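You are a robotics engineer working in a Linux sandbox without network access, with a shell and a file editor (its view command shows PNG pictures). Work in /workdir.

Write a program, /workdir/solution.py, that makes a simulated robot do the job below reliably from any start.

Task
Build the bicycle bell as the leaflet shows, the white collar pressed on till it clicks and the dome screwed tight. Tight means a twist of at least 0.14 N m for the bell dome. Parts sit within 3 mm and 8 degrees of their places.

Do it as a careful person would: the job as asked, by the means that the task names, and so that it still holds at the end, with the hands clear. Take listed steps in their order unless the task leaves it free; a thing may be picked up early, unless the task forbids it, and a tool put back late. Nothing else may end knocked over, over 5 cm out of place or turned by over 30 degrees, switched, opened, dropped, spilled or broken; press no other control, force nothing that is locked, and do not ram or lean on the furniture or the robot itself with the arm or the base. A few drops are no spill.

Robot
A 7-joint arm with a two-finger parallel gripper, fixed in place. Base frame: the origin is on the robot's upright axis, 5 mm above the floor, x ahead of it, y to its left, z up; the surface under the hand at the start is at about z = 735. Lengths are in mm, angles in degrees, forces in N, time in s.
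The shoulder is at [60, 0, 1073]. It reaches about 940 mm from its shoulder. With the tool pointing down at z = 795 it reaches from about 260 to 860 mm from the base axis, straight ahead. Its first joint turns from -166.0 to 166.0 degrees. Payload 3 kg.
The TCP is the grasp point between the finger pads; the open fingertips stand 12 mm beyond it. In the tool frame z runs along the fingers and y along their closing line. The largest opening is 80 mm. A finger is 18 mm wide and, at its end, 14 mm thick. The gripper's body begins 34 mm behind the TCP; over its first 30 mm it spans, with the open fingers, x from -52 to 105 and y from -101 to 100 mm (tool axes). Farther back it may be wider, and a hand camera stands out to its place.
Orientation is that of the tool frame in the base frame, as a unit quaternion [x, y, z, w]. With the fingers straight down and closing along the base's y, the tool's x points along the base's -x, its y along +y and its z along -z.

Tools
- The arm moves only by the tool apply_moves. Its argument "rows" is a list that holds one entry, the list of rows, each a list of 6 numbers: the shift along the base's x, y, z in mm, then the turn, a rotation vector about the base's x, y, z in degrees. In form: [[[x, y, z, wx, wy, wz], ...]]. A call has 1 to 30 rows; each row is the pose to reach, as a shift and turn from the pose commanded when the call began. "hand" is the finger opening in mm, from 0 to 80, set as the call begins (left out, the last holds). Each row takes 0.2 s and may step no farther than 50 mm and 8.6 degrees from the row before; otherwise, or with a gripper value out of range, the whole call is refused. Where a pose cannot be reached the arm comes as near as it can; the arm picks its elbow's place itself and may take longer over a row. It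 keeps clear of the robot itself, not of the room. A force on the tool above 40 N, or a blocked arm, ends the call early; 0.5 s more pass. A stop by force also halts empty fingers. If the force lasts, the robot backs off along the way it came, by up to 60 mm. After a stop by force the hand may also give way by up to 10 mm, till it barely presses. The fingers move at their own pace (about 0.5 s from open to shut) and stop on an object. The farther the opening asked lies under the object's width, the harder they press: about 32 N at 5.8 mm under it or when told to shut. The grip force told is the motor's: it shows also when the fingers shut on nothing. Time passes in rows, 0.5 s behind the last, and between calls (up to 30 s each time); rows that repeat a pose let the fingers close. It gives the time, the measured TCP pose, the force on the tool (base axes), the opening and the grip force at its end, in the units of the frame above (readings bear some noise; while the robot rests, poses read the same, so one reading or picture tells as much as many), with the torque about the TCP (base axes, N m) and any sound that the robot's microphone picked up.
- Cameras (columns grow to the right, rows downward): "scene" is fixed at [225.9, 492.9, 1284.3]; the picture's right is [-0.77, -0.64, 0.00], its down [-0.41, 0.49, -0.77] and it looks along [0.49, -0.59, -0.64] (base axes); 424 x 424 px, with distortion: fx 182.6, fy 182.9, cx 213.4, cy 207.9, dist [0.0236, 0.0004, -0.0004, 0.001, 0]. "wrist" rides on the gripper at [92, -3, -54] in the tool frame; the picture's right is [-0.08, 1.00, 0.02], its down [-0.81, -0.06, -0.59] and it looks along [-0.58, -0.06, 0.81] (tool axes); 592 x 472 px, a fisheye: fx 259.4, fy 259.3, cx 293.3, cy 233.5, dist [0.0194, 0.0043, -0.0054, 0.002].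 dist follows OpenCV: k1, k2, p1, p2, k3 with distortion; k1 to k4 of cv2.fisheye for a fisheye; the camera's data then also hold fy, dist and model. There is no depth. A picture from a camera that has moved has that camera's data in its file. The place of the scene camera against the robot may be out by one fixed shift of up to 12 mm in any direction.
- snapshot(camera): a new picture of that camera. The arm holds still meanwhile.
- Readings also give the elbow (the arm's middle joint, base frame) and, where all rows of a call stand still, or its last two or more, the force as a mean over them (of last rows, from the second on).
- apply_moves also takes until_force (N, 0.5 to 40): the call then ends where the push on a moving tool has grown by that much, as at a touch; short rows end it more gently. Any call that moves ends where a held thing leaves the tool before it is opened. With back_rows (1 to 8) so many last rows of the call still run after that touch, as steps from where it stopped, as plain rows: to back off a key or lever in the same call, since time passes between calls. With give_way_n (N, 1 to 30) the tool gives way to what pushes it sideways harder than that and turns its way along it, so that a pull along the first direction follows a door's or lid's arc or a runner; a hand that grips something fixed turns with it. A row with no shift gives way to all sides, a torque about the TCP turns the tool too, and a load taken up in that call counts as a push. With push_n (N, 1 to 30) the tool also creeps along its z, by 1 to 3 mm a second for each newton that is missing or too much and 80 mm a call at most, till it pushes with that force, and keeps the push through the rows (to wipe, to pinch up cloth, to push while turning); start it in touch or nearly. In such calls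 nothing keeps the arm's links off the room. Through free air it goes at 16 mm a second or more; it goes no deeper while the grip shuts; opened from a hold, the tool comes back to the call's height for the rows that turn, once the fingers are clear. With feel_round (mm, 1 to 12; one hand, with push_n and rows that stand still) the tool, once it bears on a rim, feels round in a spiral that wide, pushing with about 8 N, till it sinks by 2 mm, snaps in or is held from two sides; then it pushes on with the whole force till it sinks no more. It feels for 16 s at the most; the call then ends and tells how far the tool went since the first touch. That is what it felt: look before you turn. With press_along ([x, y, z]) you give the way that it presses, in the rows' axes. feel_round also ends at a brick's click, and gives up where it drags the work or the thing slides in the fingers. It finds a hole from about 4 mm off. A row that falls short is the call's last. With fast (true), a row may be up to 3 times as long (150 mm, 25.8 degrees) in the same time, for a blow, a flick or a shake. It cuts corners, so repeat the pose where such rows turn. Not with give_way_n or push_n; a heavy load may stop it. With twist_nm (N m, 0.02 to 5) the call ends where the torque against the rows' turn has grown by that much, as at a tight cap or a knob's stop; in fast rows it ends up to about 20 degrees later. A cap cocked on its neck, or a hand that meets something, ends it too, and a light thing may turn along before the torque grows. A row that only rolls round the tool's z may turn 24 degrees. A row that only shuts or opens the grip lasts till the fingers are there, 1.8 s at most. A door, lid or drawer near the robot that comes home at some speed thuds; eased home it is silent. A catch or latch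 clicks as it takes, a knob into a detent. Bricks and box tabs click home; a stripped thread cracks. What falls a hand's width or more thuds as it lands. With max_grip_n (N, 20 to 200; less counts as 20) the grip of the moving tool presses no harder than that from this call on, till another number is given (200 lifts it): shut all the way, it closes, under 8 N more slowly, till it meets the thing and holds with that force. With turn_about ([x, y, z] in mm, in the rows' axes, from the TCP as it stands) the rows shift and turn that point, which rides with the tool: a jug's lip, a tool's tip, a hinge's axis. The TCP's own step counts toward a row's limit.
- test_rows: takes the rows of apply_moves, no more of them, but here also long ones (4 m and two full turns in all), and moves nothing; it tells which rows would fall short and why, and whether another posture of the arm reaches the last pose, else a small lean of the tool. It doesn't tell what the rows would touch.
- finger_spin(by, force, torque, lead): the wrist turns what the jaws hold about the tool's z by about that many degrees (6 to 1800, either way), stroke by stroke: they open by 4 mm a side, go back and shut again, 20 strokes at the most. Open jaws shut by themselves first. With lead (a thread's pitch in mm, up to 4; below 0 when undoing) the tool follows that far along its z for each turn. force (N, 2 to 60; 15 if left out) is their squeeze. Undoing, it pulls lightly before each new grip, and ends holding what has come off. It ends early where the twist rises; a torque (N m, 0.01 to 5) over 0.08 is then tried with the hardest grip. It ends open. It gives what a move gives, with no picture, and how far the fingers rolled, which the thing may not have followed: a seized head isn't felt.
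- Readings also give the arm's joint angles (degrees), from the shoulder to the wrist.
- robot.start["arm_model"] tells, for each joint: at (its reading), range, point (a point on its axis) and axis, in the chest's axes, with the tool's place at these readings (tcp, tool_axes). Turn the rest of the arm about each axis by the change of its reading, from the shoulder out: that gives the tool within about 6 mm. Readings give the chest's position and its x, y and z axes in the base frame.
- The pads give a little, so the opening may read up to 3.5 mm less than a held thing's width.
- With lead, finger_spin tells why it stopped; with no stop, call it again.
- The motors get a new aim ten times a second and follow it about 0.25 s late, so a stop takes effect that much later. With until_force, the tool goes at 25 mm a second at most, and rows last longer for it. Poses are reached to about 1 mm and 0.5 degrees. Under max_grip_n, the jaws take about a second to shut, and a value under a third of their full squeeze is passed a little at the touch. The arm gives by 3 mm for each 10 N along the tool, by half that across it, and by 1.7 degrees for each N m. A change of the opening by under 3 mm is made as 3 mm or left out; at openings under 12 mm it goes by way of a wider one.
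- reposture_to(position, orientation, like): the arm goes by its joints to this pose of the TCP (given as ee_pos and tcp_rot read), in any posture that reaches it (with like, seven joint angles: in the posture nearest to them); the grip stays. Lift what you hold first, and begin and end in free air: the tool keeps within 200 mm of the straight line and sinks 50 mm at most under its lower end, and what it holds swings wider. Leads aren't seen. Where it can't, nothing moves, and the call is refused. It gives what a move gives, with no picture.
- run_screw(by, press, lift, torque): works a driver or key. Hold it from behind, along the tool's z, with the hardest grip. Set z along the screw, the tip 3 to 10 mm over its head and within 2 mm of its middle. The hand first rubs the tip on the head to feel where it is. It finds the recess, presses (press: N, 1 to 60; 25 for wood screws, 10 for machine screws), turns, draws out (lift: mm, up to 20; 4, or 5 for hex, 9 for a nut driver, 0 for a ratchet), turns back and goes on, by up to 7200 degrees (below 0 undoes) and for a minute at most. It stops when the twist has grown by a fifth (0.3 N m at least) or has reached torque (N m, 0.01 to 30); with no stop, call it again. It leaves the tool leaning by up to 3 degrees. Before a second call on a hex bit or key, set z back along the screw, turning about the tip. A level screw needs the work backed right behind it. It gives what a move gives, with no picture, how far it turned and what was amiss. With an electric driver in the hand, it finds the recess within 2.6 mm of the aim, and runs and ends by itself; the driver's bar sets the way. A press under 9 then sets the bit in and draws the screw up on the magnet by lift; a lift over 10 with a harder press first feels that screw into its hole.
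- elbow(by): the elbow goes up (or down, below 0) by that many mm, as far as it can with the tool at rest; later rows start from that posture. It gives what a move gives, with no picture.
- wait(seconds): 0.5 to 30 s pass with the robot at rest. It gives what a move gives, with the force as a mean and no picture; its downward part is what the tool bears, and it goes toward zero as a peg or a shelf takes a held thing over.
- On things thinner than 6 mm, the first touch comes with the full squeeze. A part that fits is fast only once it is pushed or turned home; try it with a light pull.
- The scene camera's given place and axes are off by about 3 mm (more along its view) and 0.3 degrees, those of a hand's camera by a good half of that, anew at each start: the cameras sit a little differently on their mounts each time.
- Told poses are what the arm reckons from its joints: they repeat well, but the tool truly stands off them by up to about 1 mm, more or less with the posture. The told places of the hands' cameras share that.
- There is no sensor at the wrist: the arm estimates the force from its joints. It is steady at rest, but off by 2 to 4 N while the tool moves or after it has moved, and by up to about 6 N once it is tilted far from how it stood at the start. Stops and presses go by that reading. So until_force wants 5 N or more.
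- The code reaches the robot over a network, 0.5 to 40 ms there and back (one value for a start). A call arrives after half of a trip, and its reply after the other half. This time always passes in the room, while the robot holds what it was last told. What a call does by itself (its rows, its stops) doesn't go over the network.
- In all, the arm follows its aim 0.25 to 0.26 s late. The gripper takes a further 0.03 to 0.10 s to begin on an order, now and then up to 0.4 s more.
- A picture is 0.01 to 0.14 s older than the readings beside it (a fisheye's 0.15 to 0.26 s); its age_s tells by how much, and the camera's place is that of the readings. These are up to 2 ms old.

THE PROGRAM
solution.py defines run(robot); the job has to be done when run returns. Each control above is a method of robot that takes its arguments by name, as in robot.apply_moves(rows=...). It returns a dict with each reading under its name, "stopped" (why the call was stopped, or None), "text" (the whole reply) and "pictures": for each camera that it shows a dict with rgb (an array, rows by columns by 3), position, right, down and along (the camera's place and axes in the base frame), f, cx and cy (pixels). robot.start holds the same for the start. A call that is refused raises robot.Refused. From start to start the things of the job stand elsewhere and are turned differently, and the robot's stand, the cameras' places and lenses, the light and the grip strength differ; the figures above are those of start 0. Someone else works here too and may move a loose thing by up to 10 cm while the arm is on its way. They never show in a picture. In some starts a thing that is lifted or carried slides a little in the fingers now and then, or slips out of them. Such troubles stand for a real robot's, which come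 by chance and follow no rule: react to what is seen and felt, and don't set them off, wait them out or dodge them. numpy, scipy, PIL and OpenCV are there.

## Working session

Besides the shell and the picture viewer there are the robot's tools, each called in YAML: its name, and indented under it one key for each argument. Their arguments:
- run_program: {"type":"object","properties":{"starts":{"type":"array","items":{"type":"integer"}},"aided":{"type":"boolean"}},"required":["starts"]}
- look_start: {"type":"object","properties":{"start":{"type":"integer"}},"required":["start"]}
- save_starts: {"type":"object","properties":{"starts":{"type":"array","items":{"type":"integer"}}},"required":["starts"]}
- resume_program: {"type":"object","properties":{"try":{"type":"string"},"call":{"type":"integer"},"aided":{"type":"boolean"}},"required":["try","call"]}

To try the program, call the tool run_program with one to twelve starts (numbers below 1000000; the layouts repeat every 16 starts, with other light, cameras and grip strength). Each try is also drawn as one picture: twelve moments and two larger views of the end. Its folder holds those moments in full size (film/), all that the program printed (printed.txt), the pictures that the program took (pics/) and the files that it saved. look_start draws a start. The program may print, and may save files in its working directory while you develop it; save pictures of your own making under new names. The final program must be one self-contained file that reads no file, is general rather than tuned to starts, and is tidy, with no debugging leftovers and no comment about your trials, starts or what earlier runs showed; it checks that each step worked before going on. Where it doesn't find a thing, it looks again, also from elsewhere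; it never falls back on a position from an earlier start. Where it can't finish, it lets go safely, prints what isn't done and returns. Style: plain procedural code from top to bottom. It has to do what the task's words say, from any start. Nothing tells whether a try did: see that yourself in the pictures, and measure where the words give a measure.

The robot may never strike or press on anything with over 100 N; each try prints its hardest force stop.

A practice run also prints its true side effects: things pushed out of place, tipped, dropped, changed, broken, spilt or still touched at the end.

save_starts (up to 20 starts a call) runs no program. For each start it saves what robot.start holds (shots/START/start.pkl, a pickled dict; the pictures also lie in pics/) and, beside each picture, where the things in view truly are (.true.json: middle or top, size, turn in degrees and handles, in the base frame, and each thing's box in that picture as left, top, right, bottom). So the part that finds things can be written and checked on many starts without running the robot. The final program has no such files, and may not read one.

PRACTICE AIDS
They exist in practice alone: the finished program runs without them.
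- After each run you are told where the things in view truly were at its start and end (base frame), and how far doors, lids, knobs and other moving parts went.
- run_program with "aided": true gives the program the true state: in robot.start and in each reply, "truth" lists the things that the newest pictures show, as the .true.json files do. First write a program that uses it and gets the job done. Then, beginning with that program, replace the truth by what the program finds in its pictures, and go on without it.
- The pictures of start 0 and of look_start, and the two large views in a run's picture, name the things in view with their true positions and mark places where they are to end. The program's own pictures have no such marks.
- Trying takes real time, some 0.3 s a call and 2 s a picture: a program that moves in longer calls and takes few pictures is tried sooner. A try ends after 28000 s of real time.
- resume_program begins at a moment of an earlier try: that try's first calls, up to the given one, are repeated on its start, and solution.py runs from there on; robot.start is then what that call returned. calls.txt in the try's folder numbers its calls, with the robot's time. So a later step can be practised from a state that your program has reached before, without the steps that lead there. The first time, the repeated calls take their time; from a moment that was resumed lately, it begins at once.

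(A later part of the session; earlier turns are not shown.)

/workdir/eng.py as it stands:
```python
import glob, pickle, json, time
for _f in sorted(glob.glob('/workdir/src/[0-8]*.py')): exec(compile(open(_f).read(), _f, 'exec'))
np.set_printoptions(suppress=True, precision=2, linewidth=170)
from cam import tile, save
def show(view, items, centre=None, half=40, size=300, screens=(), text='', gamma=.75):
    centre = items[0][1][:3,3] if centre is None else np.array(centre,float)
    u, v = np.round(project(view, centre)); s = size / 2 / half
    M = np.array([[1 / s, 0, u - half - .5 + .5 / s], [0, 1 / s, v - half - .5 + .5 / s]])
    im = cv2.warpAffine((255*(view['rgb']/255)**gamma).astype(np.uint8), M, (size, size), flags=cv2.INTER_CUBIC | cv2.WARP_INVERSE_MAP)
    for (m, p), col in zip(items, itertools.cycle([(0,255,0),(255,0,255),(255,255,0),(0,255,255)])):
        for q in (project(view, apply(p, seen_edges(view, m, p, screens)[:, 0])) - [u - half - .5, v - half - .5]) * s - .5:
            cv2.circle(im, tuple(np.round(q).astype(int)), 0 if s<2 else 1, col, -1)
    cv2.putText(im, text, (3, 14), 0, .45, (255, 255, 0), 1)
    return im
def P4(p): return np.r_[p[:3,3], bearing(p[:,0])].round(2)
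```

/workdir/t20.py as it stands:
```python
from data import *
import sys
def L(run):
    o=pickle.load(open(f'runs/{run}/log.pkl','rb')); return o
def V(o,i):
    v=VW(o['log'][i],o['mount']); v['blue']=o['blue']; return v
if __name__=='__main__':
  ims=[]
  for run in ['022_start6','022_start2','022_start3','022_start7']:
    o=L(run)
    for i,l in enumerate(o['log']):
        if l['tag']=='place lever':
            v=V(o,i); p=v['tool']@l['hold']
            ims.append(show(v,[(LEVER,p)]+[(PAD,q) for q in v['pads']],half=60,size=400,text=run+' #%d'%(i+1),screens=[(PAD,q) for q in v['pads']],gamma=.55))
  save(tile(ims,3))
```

```bash
cd /workdir && cat src/10* src/20* src/25* src/40*
```

```text
"""Builds the bicycle bell: lever, gear, striker arm, two rings, collar, dome.

Things are found by fitting the edges of simple solid models to wrist pictures.
Poses are 4 x 4 matrices in the base frame; lengths are in mm, angles in degrees.
"""
import functools
import itertools
from types import SimpleNamespace

import cv2
import numpy as np
from scipy.optimize import least_squares
from scipy.spatial import ConvexHull
from scipy.spatial.distance import cdist
from scipy.spatial.transform import Rotation

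UP = np.array([0.0, 0.0, 1.0])


class Mishap(Exception):
    """A step went wrong, and can be tried again."""


class GiveUp(Exception):
    """The job can't be carried on."""


# ---------------------------------------------------------------- poses

def shift(x=0.0, y=0.0, z=0.0):
    pose = np.eye(4)
    pose[:3, 3] = x, y, z
    return pose


def turn(x=0.0, y=0.0, z=0.0):
    pose = np.eye(4)
    pose[:3, :3] = cv2.Rodrigues(np.radians([float(x), float(y), float(z)]))[0]
    return pose


def nudged(pose, by=(0, 0, 0), about=(0, 0, 0)):
    """The pose shifted along, and turned on the spot about, the base axes."""
    result = turn(*about) @ pose
    result[:3, 3] = pose[:3, 3] + by
    return result


def apply(pose, points):
    return np.asarray(points, float) @ pose[:3, :3].T + pose[:3, 3]


def inverse(pose):
    return np.linalg.inv(pose)


def bearing(vector):
    return np.degrees(np.arctan2(vector[1], vector[0]))


def wrap(angle, period=360.0):
    return (angle + period / 2) % period - period / 2


def tilt_of(pose):
    return np.degrees(np.arccos(np.clip(pose[2, 2], -1, 1)))


def difference(start, goal):
    """The shift and the rotation vector, in base axes, that lead from one pose to the other."""
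    spin = Rotation.from_matrix(goal[:3, :3] @ start[:3, :3].T).as_rotvec(degrees=True)
    return np.r_[goal[:3, 3] - start[:3, 3], spin]


def distance(one, other):
    return np.linalg.norm(one[:3, 3] - other[:3, 3])


def hand_pose(point, heading, lean=0.0):
    """Fingers down at the point, the camera looking toward heading; lean swings the fingers that way."""
    return shift(*point) @ turn(z=heading) @ turn(y=180 - lean)


def heading_of(tool):
    return bearing(tool[:, 1]) - 90


# ---------------------------------------------------------------- solid models

def polar(radius, angles):
    angles = np.radians(angles)
    return radius * np.stack([np.cos(angles), np.sin(angles)], -1)


def prism(outline, low, high):
    return np.array([(x, y, z) for x, y in outline for z in (low, high)], float)


def box(xs, ys, zs):
    return np.array(list(itertools.product(xs, ys, zs)), float)


def lathe(profile, at=(0, 0), sides=24):
    """A round body about an upright axis, from (radius, height) pairs."""
    angles = np.arange(sides) * 360 / sides
    return np.array([(x, y, z) for radius, z in profile
                     for x, y in polar(radius / np.cos(np.pi / sides), angles) + at])


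def solid(pieces, circles=(), colour=None, spacing=1.0):
    """Samples the edges of a union of convex pieces.

    circles are the mouths of holes: (radius, height, +1 on top or -1 beneath).
    colour holds the ranges of lightness, redness and yellowness, as logarithms against the board's blue.
    """
    hulls = [ConvexHull(piece) for piece in pieces]
    planes = [np.unique(hull.equations.round(5), axis=0) for hull in hulls]
    samples, flesh = [], []
    for index, hull in enumerate(hulls):
        rows = []
        for face, others in enumerate(hull.neighbors):
            for corner, other in enumerate(others):
                one, two = hull.equations[[face, other], :3]
                if other > face and one @ two < 0.9999:
                    a, b = hull.points[np.delete(hull.simplices[face], corner)]
                    length = np.linalg.norm(b - a)
                    count = max(1, round(length / spacing))
                    rows += [(a + (b - a) * (i + 0.5) / count, (b - a) / length, one, two) for i in range(count)]
        rows = np.array(rows)
        flesh.append(0.7 * rows[:, 0] + 0.3 * hull.points.mean(0))
        for other, side in itertools.product(planes[:index] + planes[index + 1:], (0.2, -0.2)):
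            beside = rows[:, 0] + side * (rows[:, 2] - rows[:, 3])
            rows = rows[(beside @ other[:, :3].T + other[:, 3]).max(1) > 0]
        samples.append(rows)
    for radius, height, side in circles:
        samples.append(np.array([((radius * c, radius * s, height), (-s, c, 0), side * UP, np.zeros(3))
                                 for c, s in polar(1, np.arange(0, 360, min(20, np.degrees(spacing / radius))))]))
    flesh = np.vstack(flesh)
    return {"edges": np.vstack(samples), "planes": planes, "corners": np.vstack(pieces), "colour": colour,
            "flesh": flesh[::1 + len(flesh) // 50]}


def inside(model, points):
    columns = np.vstack([points.T, np.ones(len(points))])
    return np.any([(planes @ columns).max(0) < 0 for planes in model["planes"]], axis=0)


# The stand and the board have their origin on the board's top face, x along the bar, y toward the leaflet.
TABLE = 735.0           # roughly, in the base frame
BOARD_THICKNESS = 12.0
PLATE_TOP = 19.5
FLOOR = 62.4            # the dish's floor above the board
RIM = FLOOR + 4.0
PIN_TOP = FLOOR + 6.6
POST_TOP = FLOOR + 24.2
LEVER_PIN = (-13.0, -6.0)
GEAR_PIN = (0.0, 14.0)
ARM_PIN = 16.0
PITCH = 0.8
THREAD = 1440           # about how far the dome turns before it is home

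STAND = solid(
    [box((-59, 59), (-42, 42), (0, PLATE_TOP)),
     apply(shift(z=44) @ turn(y=90), lathe([(10.8, -58), (10.8, 58)])),
     box((-53, -43), (-14, 14), (PLATE_TOP, 44)), box((43, 53), (-14, 14), (PLATE_TOP, 44)),
     lathe([(27.5, FLOOR - 2), (27.5, FLOOR)], sides=48),
     lathe([(2.5, FLOOR), (2.5, POST_TOP - 1.5), (1.3, POST_TOP)], sides=16)]
    + [lathe([(1.8, FLOOR), (1.8, PIN_TOP - 1.5), (0.8, PIN_TOP)], pin, 12) for pin in (LEVER_PIN, GEAR_PIN)]
    + [prism([*polar(25.8, [a, a + 8]), *polar(27.55, [a, a + 8])], FLOOR, RIM) for a in range(238, 566, 8)],
    [(25.7, FLOOR, 1)], spacing=2.3)
PLATE = solid([box((-61, 61), (-44, 44), (0, PLATE_TOP))], spacing=2.5)  # with its rounded rim, which hardly shows
BOARD = solid([box((-230, 230), (-120, 120), (-0.1, 0))], spacing=6.0)
PEGS = np.array([(-168, 50, 9.1), (-105, 50, 9.1), (100, 50, 10.1), (107.5, -55, 10.1), (163.3, -55, 10.1)])
BLOCK = np.array([-157.8, -55.3, 8.3])
HANDLE = [(-45, 0), (-45, 21), (-42, 29), (-34, 32), (34, 32), (42, 29), (45, 21), (45, 0)]
# Edges of the block, the board and its handles: x, y, the heights of foot and top, and the way they face.
PROPS = [(BLOCK[0] + x, BLOCK[1] + y, 0, BLOCK[2], bearing((x, y))) for x, y in ((0, -17), (20, 0), (0, 17), (-20, 0))]
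PROPS += [(x, -120, -BOARD_THICKNESS, 0, -90) for x in (-150, 0, 150)]
PROPS += [(x, y, 0, 35, bearing((-x, 0))) for x in (219, -219) for y in (0, -12, 12)]
ROD = lathe([(1.2, -3), (3.2, -1), (3.2, 1), (1.2, 3)], sides=8)
KIT = solid([box((-230, 230), (-120, 120), (-BOARD_THICKNESS, 0)), box((-20, 20), (-17, 17), (-8.3, 0)) + BLOCK]
            + [lathe([(4.8, 0), (4.8, z)], (x, y), 12) for x, y, z in PEGS]
            + [np.vstack([ROD + (x, *a), ROD + (x, *b)]) for x in (-222.3, 222.3) for a, b in zip(HANDLE, HANDLE[1:])],
            spacing=4.0)
ROOM = solid([box((-500, 500), (-500, 400), (-80, -BOARD_THICKNESS)),
              np.array([(x, *yz) for x in (-260, 260) for yz in ((132, -12), (400, -12), (266, 260))])], spacing=20.0)

# A part has its origin at the lower end of its bore.
LEVER = solid([lathe([(4.5, 0), (4.5, 6)]), box((-29, 0), (-3.5, 3.5), (0, 2.4)),
               box((-31, -28.5), (-7, 7), (0, 12)), prism([(0, -2), (0, 2), *polar(19.5, [-6, 6, 18, 30])], 0, 2.4)],
              [(2.3, 6, 1), (2.3, 0, -1)], [(-2, -0.4), (0.15, 0.5), (0.2, 0.75)])
GEAR = solid([lathe([(9.7, 3), (9.7, 6.2)], sides=48), lathe([(3.7, 0), (3.7, 3)])],
             [(2.1, 6.2, 1), (2.1, 0, -1)], [(-1.8, 1.2), (0.25, 0.85), (0.85, 4)])
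GEAR["edges"] = GEAR["edges"][abs(np.hypot(*GEAR["edges"][:, 0, :2].T) - 3.7) > 1]  # the pinion hardly shows
ARM = solid([box((-21.5, 21.5), (-4.9, 4.9), (7.5, 10)), lathe([(6, 7.5), (6, 10)]), lathe([(4.7, 0), (4.7, 7.5)])]
            + [lathe([(1.6, 10), (1.6, 14.8), (0.7, 16)], (x, 0), 10) for x in (-ARM_PIN, ARM_PIN)],
            [(2.7, 10, 1), (2.7, 0, -1)], [(-1.8, 0.8), (0.6, 4), (0.2, 3)])
RING = solid([lathe([(6.5, 0), (6.5, 4)], sides=40)],
             [(2.3, 4, 1), (2.3, 0, -1)], [(-0.6, 1.5), (0.15, 0.45), (0.18, 0.6)])
COLLAR = solid([lathe([(6, 0), (6, 7)], sides=40)],
               [(2.6, 7, 1), (2.6, 0, -1)], [(-0.1, 1.5), (0.15, 0.42), (0.18, 0.5)])
DOME = solid([lathe([(29, 0), (29, 7.5), (28.3, 10), (26.8, 13.3), (24.8, 16), (21.5, 18.8), (16, 21), (8, 22.2)],
                    sides=72)], [], [(-1.5, 0.8), (-2, 0.05), (0.15, 1.2)], spacing=3.0)

# A finger's pad, in tool axes, with its face at y = 0. Its end is rounded.
TIP = 12.0
CORNER = 5.2
PAD_OUTLINE = [(side * x, z) for side in (-1, 1)
               for x, z in [(8.9, -5.6), *(polar(CORNER, [0, 30, 60, 90]) + (8.9 - CORNER, TIP - CORNER))]]
PAD = solid([np.array([(x, y, z) for x, z in PAD_OUTLINE for y in (0, 8.7)])])
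HAND_BODY = [np.vstack([box((-21, 21), (-101, 101), [-34]), box((-32, 32), (-103, 103), [-105])]),
             box((-52, 0), (-16, 16), (-80, -42)), box((-55, 70), (-101, 101), (-200, -105)),
             np.array([(x, y, z) for x, z in ((96, -45), (108, -65), (85, -85), (25, -100), (25, -85), (72, -56))
                       for y in (-20, 20)])]


@functools.lru_cache
def hand_model(width, spread, margin):
    """The hand as it opens from width by spread, grown by the margin everywhere but at the fingertips."""
    out, room = spread / 2 + margin, 2 * margin
    pad = np.array([(x + margin * np.sign(x), y, z) for x, z in PAD_OUTLINE for y in (0, 14 + out)])
    shank = np.vstack([box((-9 - margin, 9 + margin), (8, 16 + out), [-5]),
                       box((-10.5 - margin, 10.5 + margin), (12, 27 + out), (-22, -34))])
    jaws = [(piece + (0, width / 2, 0)) * (1, side, 1) for piece in (pad, shank) for side in (-1, 1)]
    body = [(piece[:, None] + box(*[(-room, room)] * 3)).reshape(-1, 3) for piece in HAND_BODY]
    return solid(jaws + body if margin else jaws, spacing=10.0)


def list_parts():
    """The parts in the leaflet's order.

    seat: its place on the stand. entry: how far above the seat its bore meets the pin.
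    period: the turn after which it looks the same (0 if round). heading: the hand's best heading over the stand.
    holder: the kit's peg for it, where it is looked for first. rests: the ways it can lie on a flat face.
    grips, the best first: (x and z of the gripped point, closing axis, width, the fingertips' depth under the point).
    end: where it is pinched to turn it straight, if it can swing round.
    """
    def part(name, model, seat, pin_top, period, heading, holder, rests, grips, end=None):
        return SimpleNamespace(name=name, model=model, seat=seat, entry=pin_top - seat[2, 3], period=period,
                               heading=heading, holder=holder, rests=[turn(), *rests], grips=grips, end=end,
                               pose=None, doubted=np.eye(4), bumps=0, misses=[], taken=False, done=False)

    return [
        part("lever", LEVER, shift(*LEVER_PIN, FLOOR) @ turn(z=61), PIN_TOP, 360, 61, None,
             [turn(y=169), turn(x=90) @ turn(z=-5), turn(x=-90) @ turn(z=-3)],
             [(-4, 4.2, 1, 9, 2.2), (-5.7, 2, 0, 50.5, 4), (-29.7, 6, 1, 14, 4), (0, 3, 2, 6, 4)], (-29.7, 0, 6)),
        part("gear", GEAR, shift(*GEAR_PIN, FLOOR), PIN_TOP, 0, 90, PEGS[1],
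             [turn(x=180), turn(x=90)], [(0, 4.6, 1, 19.5, 2.8), (0, 3.1, 2, 6.2, 2)]),
        part("striker arm", ARM, shift(z=FLOOR), POST_TOP, 180, 90, PEGS[0],
             [turn(x=76), turn(x=132)],
             [(0, 9, 0, 43, 4.5), (0, 9, 1, 12, 3), (16, 9, 1, 9.8, 3), (-16, 9, 1, 9.8, 3), (0, 5, 2, 10, 4)],
             (18, 0, 8.3)),
        *[part(f"{side} ring", RING, shift(x, 0, FLOOR + 10), FLOOR + 16, 0, 180, peg,
               [turn(x=90)], [(0, 2, 1, 13, 4), (0, 2, 2, 4, 3)], (x / 8, 0, -1))
          for side, x, peg in (("left", -ARM_PIN, PEGS[4]), ("right", ARM_PIN, PEGS[3]))],
        part("collar", COLLAR, shift(z=FLOOR + 10), POST_TOP, 0, 180, PEGS[2],
             [turn(x=90)], [(0, 3.5, 1, 12, 2.9), (0, 3.5, 2, 7, 3), (0, 5.5, 1, 12, 1)]),
        part("dome", DOME, shift(z=FLOOR + 8), FLOOR + 12, 0, 105, None,
             [turn(x=180)], [(0, 5, 1, 58, 3.8)])]


# ---------------------------------------------------------------- moving

SHOULDER = np.array([60.0, 0.0, 1073.0])
UPPER_ARM, FOREARM = 327.0, 393.0
EYE = (88, 0, -52)                      # the wrist camera, roughly, in tool axes
SPREAD = 9                              # how much wider than a part the fingers open
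APPROACH = np.outer((-0.3, 12, 25, 45, 70), UP)
LEANS = (0, 7, -7, 14, -14, 22, -22, 29, -30, -38, -45)
# For close looks: how far the fingers stand past the point, how high over it, and their lean.
STEEP_LOOKS = ((35, 50, 0), (0, 50, 0), (35, 75, 0), (0, 75, 0), (30, 75, 12), (25, 90, 24), (0, 100, 0),
               (-35, 50, 0), (0, 130, 0), (0, 130, 24))
SLANT_LOOKS = ((-15, 30, 0), (-10, 50, 12), (-5, 75, 24), (-40, 55, 0), (-70, 90, 0))
# For wide looks: x, y and height over the board, and the heading.
WIDE_LOOKS = ((-30, 40, 190, 0), (30, 40, 190, 180), (0, -90, 130), (200, -40), (-180, -40), (0, -170, 240))


def note(job, reading):
    """Keeps the reading; raises Mishap if a held part is gone or the move was stopped."""
    job.reading = reading
    job.tool = shift(*reading["ee_pos"])
    job.tool[:3, :3] = Rotation.from_quat(reading["tcp_rot"]).as_matrix()
    job.clicked |= any(sound in (reading.get("heard") or "") for sound in ("snap", "click"))
    stopped = reading["stopped"] or ""
    if job.hold is not None and ("left the tool" in stopped or reading["grip_width"] < 0.85 * job.width - 3):
        job.hold = None
        raise Mishap("it left the fingers")
    if stopped:
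        raise Mishap(stopped)
    return reading


def step(job, change, hold=0, pace=5.3, **options):
    """Shifts and turns the tool with a gentle start and end; hold rows of rest follow."""
    change = np.asarray(change, float)
    length, angle = np.linalg.norm(change[:3]), np.linalg.norm(change[3:])
    count = int(np.ceil(max(1, length / 30, angle / pace, np.sqrt(length / 3))))
    if count + hold > 30:
        step(job, change / 2, **options)
        return step(job, change / 2, hold, **options)
    shares = np.r_[(1 - np.cos(np.linspace(0, np.pi, count + 1)[1:])) / 2, np.ones(hold)]
    return note(job, job.robot.apply_moves(rows=[np.outer(shares, change).tolist()], **options))


def lift(job, height, hold=0):
    return step(job, [0, 0, height, 0, 0, 0], hold)


def set_fingers(job, opening):
    return step(job, np.zeros(6), hold=2 if opening else 6, hand=opening, max_grip_n=30)["grip_width"]


def wrist_turn(tool):
    """The heading against the arm's plane, counted within the last joint's travel."""
    return wrap(heading_of(tool) - bearing(tool[:, 3]) - 45) + 45


def move(job, goal, hold=0, **options):
    swing = wrist_turn(goal) - wrist_turn(job.tool)
    if abs(swing) > 130:
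        step(job, [0, 0, 0, 0, 0, swing - np.sign(swing) * 110], **options)
    return step(job, difference(job.tool, goal), hold, **options)


def aloft(job, tool):
    """The pose raised to where the hand and what it holds pass over everything on the board."""
    lowest = apply(tool, hand_model(60, 0, 1)["corners"])[:, 2].min()
    if job.hold is not None:
        lowest = min(lowest, apply(tool, job.load)[:, 2].min() + 6)
    return nudged(tool, max(job.board[2, 3] + POST_TOP + 18 - lowest, 0) * UP)


def travel(job, goal, **options):
    """Goes up, across and down to the goal; the options apply to the way across."""
    if aloft(job, job.tool)[2, 3] > job.tool[2, 3] + 2:
        move(job, aloft(job, job.tool))
    move(job, aloft(job, goal), **options)
    if aloft(job, goal)[2, 3] > goal[2, 3] + 2:
        move(job, goal)
    if distance(job.tool, goal) > 15:
        raise Mishap("the arm fell short")


def align(job, goal, slack=0.7):
    """Moves, then works off what the joints' stickiness left over; slack is allowed in height."""
    free = np.array(job.reading["force"])
    move(job, goal, hold=4)
    for attempt in range(8):
        if np.linalg.norm(job.reading["force"] - free) > 9:
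            raise Mishap("the hand met something")
        rest = difference(job.tool, goal)
        if np.hypot(*rest[:2]) < 0.3 + 0.04 * attempt and abs(rest[2]) < slack:
            break
        step(job, 0.8 * rest, hold=3)


def lower(job, level, sways=()):
    """Sinks to the level in small steps; returns the height left if something holds the tool up.

    sways are sideways shifts that are tried under that light pressure before giving up.
    """
    aim, free, sways = job.tool[:3, 3].copy(), job.reading["force"][2], list(sways)
    while (left := job.tool[2, 3] - level) > 0.5:
        lag = job.tool[:3, 3] - aim
        if lag[2] < 1.8 or lag[2] < 3.2 and job.reading["force"][2] - free < 5:
            change = -min(1.1, left) * UP
        elif sways:
            change = [*(lag[:2] + sways.pop(0)), 0]
        else:
            lift(job, lag[2] - 0.5, hold=1)
            return left
        step(job, [*change, 0, 0, 0], hold=1)
        aim += change
    return 0.0


def look(job):
    """A wrist view, taken once the arm has come to rest."""
    note(job, job.robot.wait(seconds=1.0))
    view = make_view(job.robot.snapshot(camera="wrist")["pictures"]["wrist"])
    view.update(pose=view["told"] @ job.mount, tool=job.tool, blue=job.blue)
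    return view
```

```bash
cd /workdir && cat t59.py t25.py dev.py brief.sh
```

```text
from epi import *
import eng
for tag,job,p,views,pt,sc,T in episodes('036_start68',.4,2,['gear']):
    if T[0]['tilt']>90: break
s,p.pose=measure(job,views,p,pt); print(tag,s,(inverse(job.stand)@p.pose)[:3,3])
_c=eng.collides; import collections
N=collections.Counter()
def cc(m,pose,others):
    r=_c(m,pose,others)
    N[(m is GEAR,r and next(i for i,o in enumerate(others) if _c(m,pose,[o]))+1)]+=1; return r
eng.collides=cc
try: print(plan_drag(job,p))
except Mishap as e: print(e)
print(N)
save(tile([show(v,[(GEAR,p.pose)],half=90,size=400) for v in views],3))
import sys; sys.argv=[0,0]+sys.argv[1:]
from t13 import *
for i in map(int,sys.argv[2:]):
    job,p=scene(0,i); print(p.name); T=[]
    for y in range(35,-37,-7):
        row=''
        for x in range(0,58,7):
            if i<3: x=-x
            p.pose=lying(p,p.rests[0],0,apply(job.stand,(x,y,PLATE_TOP))); t=time.time()
            if collides(p.model,nudged(p.pose,.1*UP),obstacles(job,p)): row+='#'; continue
            if plan_pick(job,p) is not None: row+='.'; continue
            try: plan_drag(job,p); row+='d'
            except GiveUp: row+='X'
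            T.append(time.time()-t)
        print('%3d'%y,row)
    print(max(T))


# ======== development logging
import pickle, time, traceback
np.set_printoptions(suppress=True, precision=2, linewidth=170)
LOG = []; OUT = {'log': LOG}; TAG = ['survey']; JOB = []; LINES = []; DROPS = {}; DROP_P = 0; PRACTICE = False
def P4(p): return np.r_[p[:3, 3], bearing(p[:, 0]), tilt_of(p)].round(1).tolist()
def say(*a):
    LINES.append('%6.1f ' % (JOB[0].reading['clock'] if JOB else 0) + ' '.join(map(str, a)))
def truth(p):
    key = 'ring' if 'ring' in p.name else p.name
    return [(B4(shift(*t['centre']))[:3], round(wrap(t['yaw'] - bearing(JOB[0].board[:, 0]))), t['tilt']) for t in LOG[-1]['truth'] or [] if key in t['name']] or ''
class Spy:
    def __init__(s, r): s.r = r
    def __getattr__(s, k): return getattr(s.r, k)
    def snapshot(s, **k):
        r = s.r.snapshot(**k); j = JOB[0]
        LOG.append(dict(j.reading, tag=TAG[-1], pictures=r['pictures'], truth=r.get('truth'), hold=j.hold, stand=j.stand, poses=[p.pose for p in j.parts], done=[p.done for p in j.parts]))
        return r
    def apply_moves(s, **k):
        if TAG[-1] in DROPS and JOB[0].hold is not None:
            d = np.linalg.norm(np.array(k['rows'][0])[:, :3], axis=1)
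            if d[-1] > DROPS[TAG[-1]]:
                s.r.apply_moves(rows=[(np.array(k['rows'][0]) * DROPS.pop(TAG[-1]) / d[-1]).tolist()])
                r = dict(s.r.apply_moves(rows=[[[0] * 6] * 3], hand=min(80, JOB[0].width + 20))); r['stopped'] = 'TEST left the tool'
                say('TESTDROP', TAG[-1], B4(shift(*r['ee_pos']))[:3]); return r
            DROPS[TAG[-1]] -= d[-1]
        r = s.r.apply_moves(**k)
        if r.get('heard') and 'thud' not in r['heard']: say('HEARD', r['heard'], TAG[-1], r['force'])
        if r['stopped']: say('STOPPED', r['stopped'][:70], TAG[-1], 'at', B4(shift(*r['ee_pos']))[:3])
        if np.linalg.norm(r['force']) > 12 and 'press' not in TAG[-1]: say('FORCE', r['force'], TAG[-1], B4(shift(*r['ee_pos']))[:3])
        OUT.setdefault('moves', []).append((r['clock'], TAG[-1], k['rows'][0][-1], r['ee_pos'], r['force'], r['wrist_torque'], r['grip_width']))
        return r
def wrapf(name, after=None, tag=False):
    f = globals()[name]
    @functools.wraps(f)
    def g(*a, **k):
        if tag: TAG.append(name + (' ' + a[1].name if len(a) > 1 and hasattr(a[1], 'name') else ''))
        try: r = f(*a, **k)
        finally:
            if tag: TAG.pop()
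        if after: after(r, *a)
        return r
    globals()[name] = g
_note = note
def note(job, r):
    JOB[:] = [job]; return _note(job, r)
LAST = {}
wrapf('refine', lambda r, *a: LAST.update(refine=r[0]))
wrapf('best_of', lambda r, *a: LAST.update(best=r[0]))
wrapf('search', lambda r, *a: (LAST.update(search2=LAST.get('search'), search=r[0]), TAG[-1].startswith('go_over') and say(' pregrasp %.2f' % r[0], difference(a[2][0], r[1])[:3])))
B4 = lambda p: P4(inverse(JOB[0].board) @ p)
HL = lambda t: '%s head %.0f lean %.0f' % (B4(t)[:3], wrap(heading_of(inverse(JOB[0].board) @ t)), lean_of(t))
for n in ('calibrate', 'pick', 'place', 'set_down', 'press', 'tighten', 'go_over', 'drag'): wrapf(n, tag=True)
wrapf('square', lambda r, j, p, t: say('squared', p.name), True)
wrapf('inspect', lambda r, j, p, pt: say('inspect', p.name, '%.2f' % r[0], r[1] is not None and B4(r[1]), '#%d' % len(LOG), truth(p)), True)
wrapf('sightings', lambda r, j, v, p: say(' sightings', p.name, [np.round(B4(x)[:3]).astype(int).tolist() for x in r[:3]]))
wrapf('locate', None, True)
wrapf('turn_dome', lambda r, j, w: r and say('resisted', j.turned, j.twists[-5:], np.median(j.twists)))
wrapf('plan_pick', lambda r, j, p: say(' plan_pick', r and HL(r[0]), r and r[1:3], r[3] if r and r[3].any() else ''))
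wrapf('plan_drag', lambda r, j, p: say(' plan_drag', HL(r[0]), r[1] @ j.board[:3, :3]))
wrapf('plan_set_down', lambda r, j, p: say(' plan_set_down', HL(r), B4(r @ j.hold)))
wrapf('plan_place', lambda r, j, p: LAST.update(place=(HL(r[0]), float(r[1]))))
wrapf('take_hold', lambda r, j, p, *a: 'tighten' in TAG[-1] or say(' grip', j.reading['grip_width'], P4(j.hold)))
wrapf('lower', lambda r, j, l, *a: r and say(' lower left %.1f' % r, j.reading['force'], TAG[-1]))
wrapf('check_hold', lambda r, j, p, v: say(' hold %.2f %.2f' % (LAST['search2'], LAST['search']), P4(j.hold), LAST['place']))
wrapf('track_stand', lambda r, j, *a: say(' stand %.2f' % LAST['best'], B4(j.stand)))
wrapf('seat_error', lambda r, j, p: say('seat', p.name, '%.2f' % LAST['refine'], np.array(r), '#%d' % len(LOG), truth(p)), True)
_print = print
def print(*a): say('PRINT', *a); PRACTICE or _print(*a)
_persist = persist
def persist(job, action, part):
    if not PRACTICE: return _persist(job, action, part)
    if action is not fit or part.model is RING and not job.parts[2].done: return
    try: _persist(job, action, part); say('RESULT ok', part.name)
    except GiveUp as e: say('RESULT fail', e, truth(part)); _print('FAIL', e)
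_run = run
def run(robot):
    rng = np.random.default_rng(int(robot.start['pictures']['wrist']['rgb'].sum()))
    for p, far in zip(list_parts(), (160, 108, 170, 190, 110, 108, 190)):
        if rng.random() < DROP_P: DROPS['place ' + p.name] = rng.uniform(40, 85 + far - 10)
    try: _run(Spy(robot))
    except Exception: _print(traceback.format_exc()[-900:])
    finally:
        j = JOB[0]; OUT.update(mount=j.mount, stand=j.stand, board=j.board, blue=j.blue, clutter=j.clutter)
        open('log.txt', 'w').write('\n'.join(LINES) + '\n'); pickle.dump(OUT, open('log.pkl', 'wb'))
#!/bin/sh
for d in runs/$1_start*; do echo "== $d $(tail -1 $d/calls.txt)"; grep -E "${2:-PRINT|STOPPED|FORCE|TESTDROP|squared|lower left}" $d/log.txt | cut -c1-${3:-170}; done
```

```bash
cd /workdir && export OMP_NUM_THREADS=1 && sed -i 's/except GiveUp: row/except Mishap: row/' t25.py && head -20 t13.py && head -12 epi.py && ls eng* && (time python3 t25.py 1)
```

```text
from data import *
import sys
rng=np.random.default_rng(int(sys.argv[1])); O=[pickle.load(open(f,'rb'))['stand'] for f in FILES] if not glob.glob('my/stands.pkl') else pickle.load(open('my/stands.pkl','rb'))
pickle.dump(O,open('my/stands.pkl','wb'))
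def scene(k,i):
    job=SimpleNamespace(parts=list_parts(),board=O[k]@shift(y=-10),stand=O[k],hold=None,clutter={"edges":np.zeros((0,1,3)),"planes":[]})
    for j,p in enumerate(job.parts):
        if j<i: p.pose=job.stand@p.seat; p.done=True
        elif p.holder is not None: p.pose=job.board@shift(*p.holder)
    return job,job.parts[i]
def landing(job,p):
    home=np.array(p.holder[:2] if p.holder is not None else (-158,-55) if p.name=='lever' else (170,50))
    while 1:
        xy=home+(np.array([0,10])-home)*rng.uniform(0,1)+rng.normal(0,25,2)
        z=PLATE_TOP if abs(xy[0])<59 and abs(xy[1]-10)<42 else 0 if abs(xy[1])<120 else -12
        r=0 if rng.random()<.6 else rng.integers(len(p.rests))
        p.pose=lying(p,p.rests[r],rng.uniform(0,360),apply(job.board,(*xy,z)))
        if not collides(p.model,nudged(p.pose,.1*UP),obstacles(job,p)): return xy,z,r
if __name__=='__main__':
  for i in (0,1,2,3,5,6):
from t20 import *
import re
def episodes(pattern, lo=0, hi=2, names=None):
    for d in sorted(glob.glob('runs/'+pattern)):
        try: o=L(d[5:]); lines=open(d+'/log.txt').read().split('\n')
        except Exception: continue
        last=0
        for s in lines:
            m=re.search(r'inspect (.*?) (-?\d\.\d\d) \[(.*?)\] #(\d+)',s)
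            if not m: continue
            name,sc,end=m[1],float(m[2]),int(m[4]); xyz=eval(m[3])[:3]
            idx=[i for i in range(max(last,end-3),end) if o['log'][i]['tag']=='inspect '+name]; last=end
eng.py
Still running in the background as job /tmp/bash_jobs.1000/4037a1d3ac72 (pid 10161).
```

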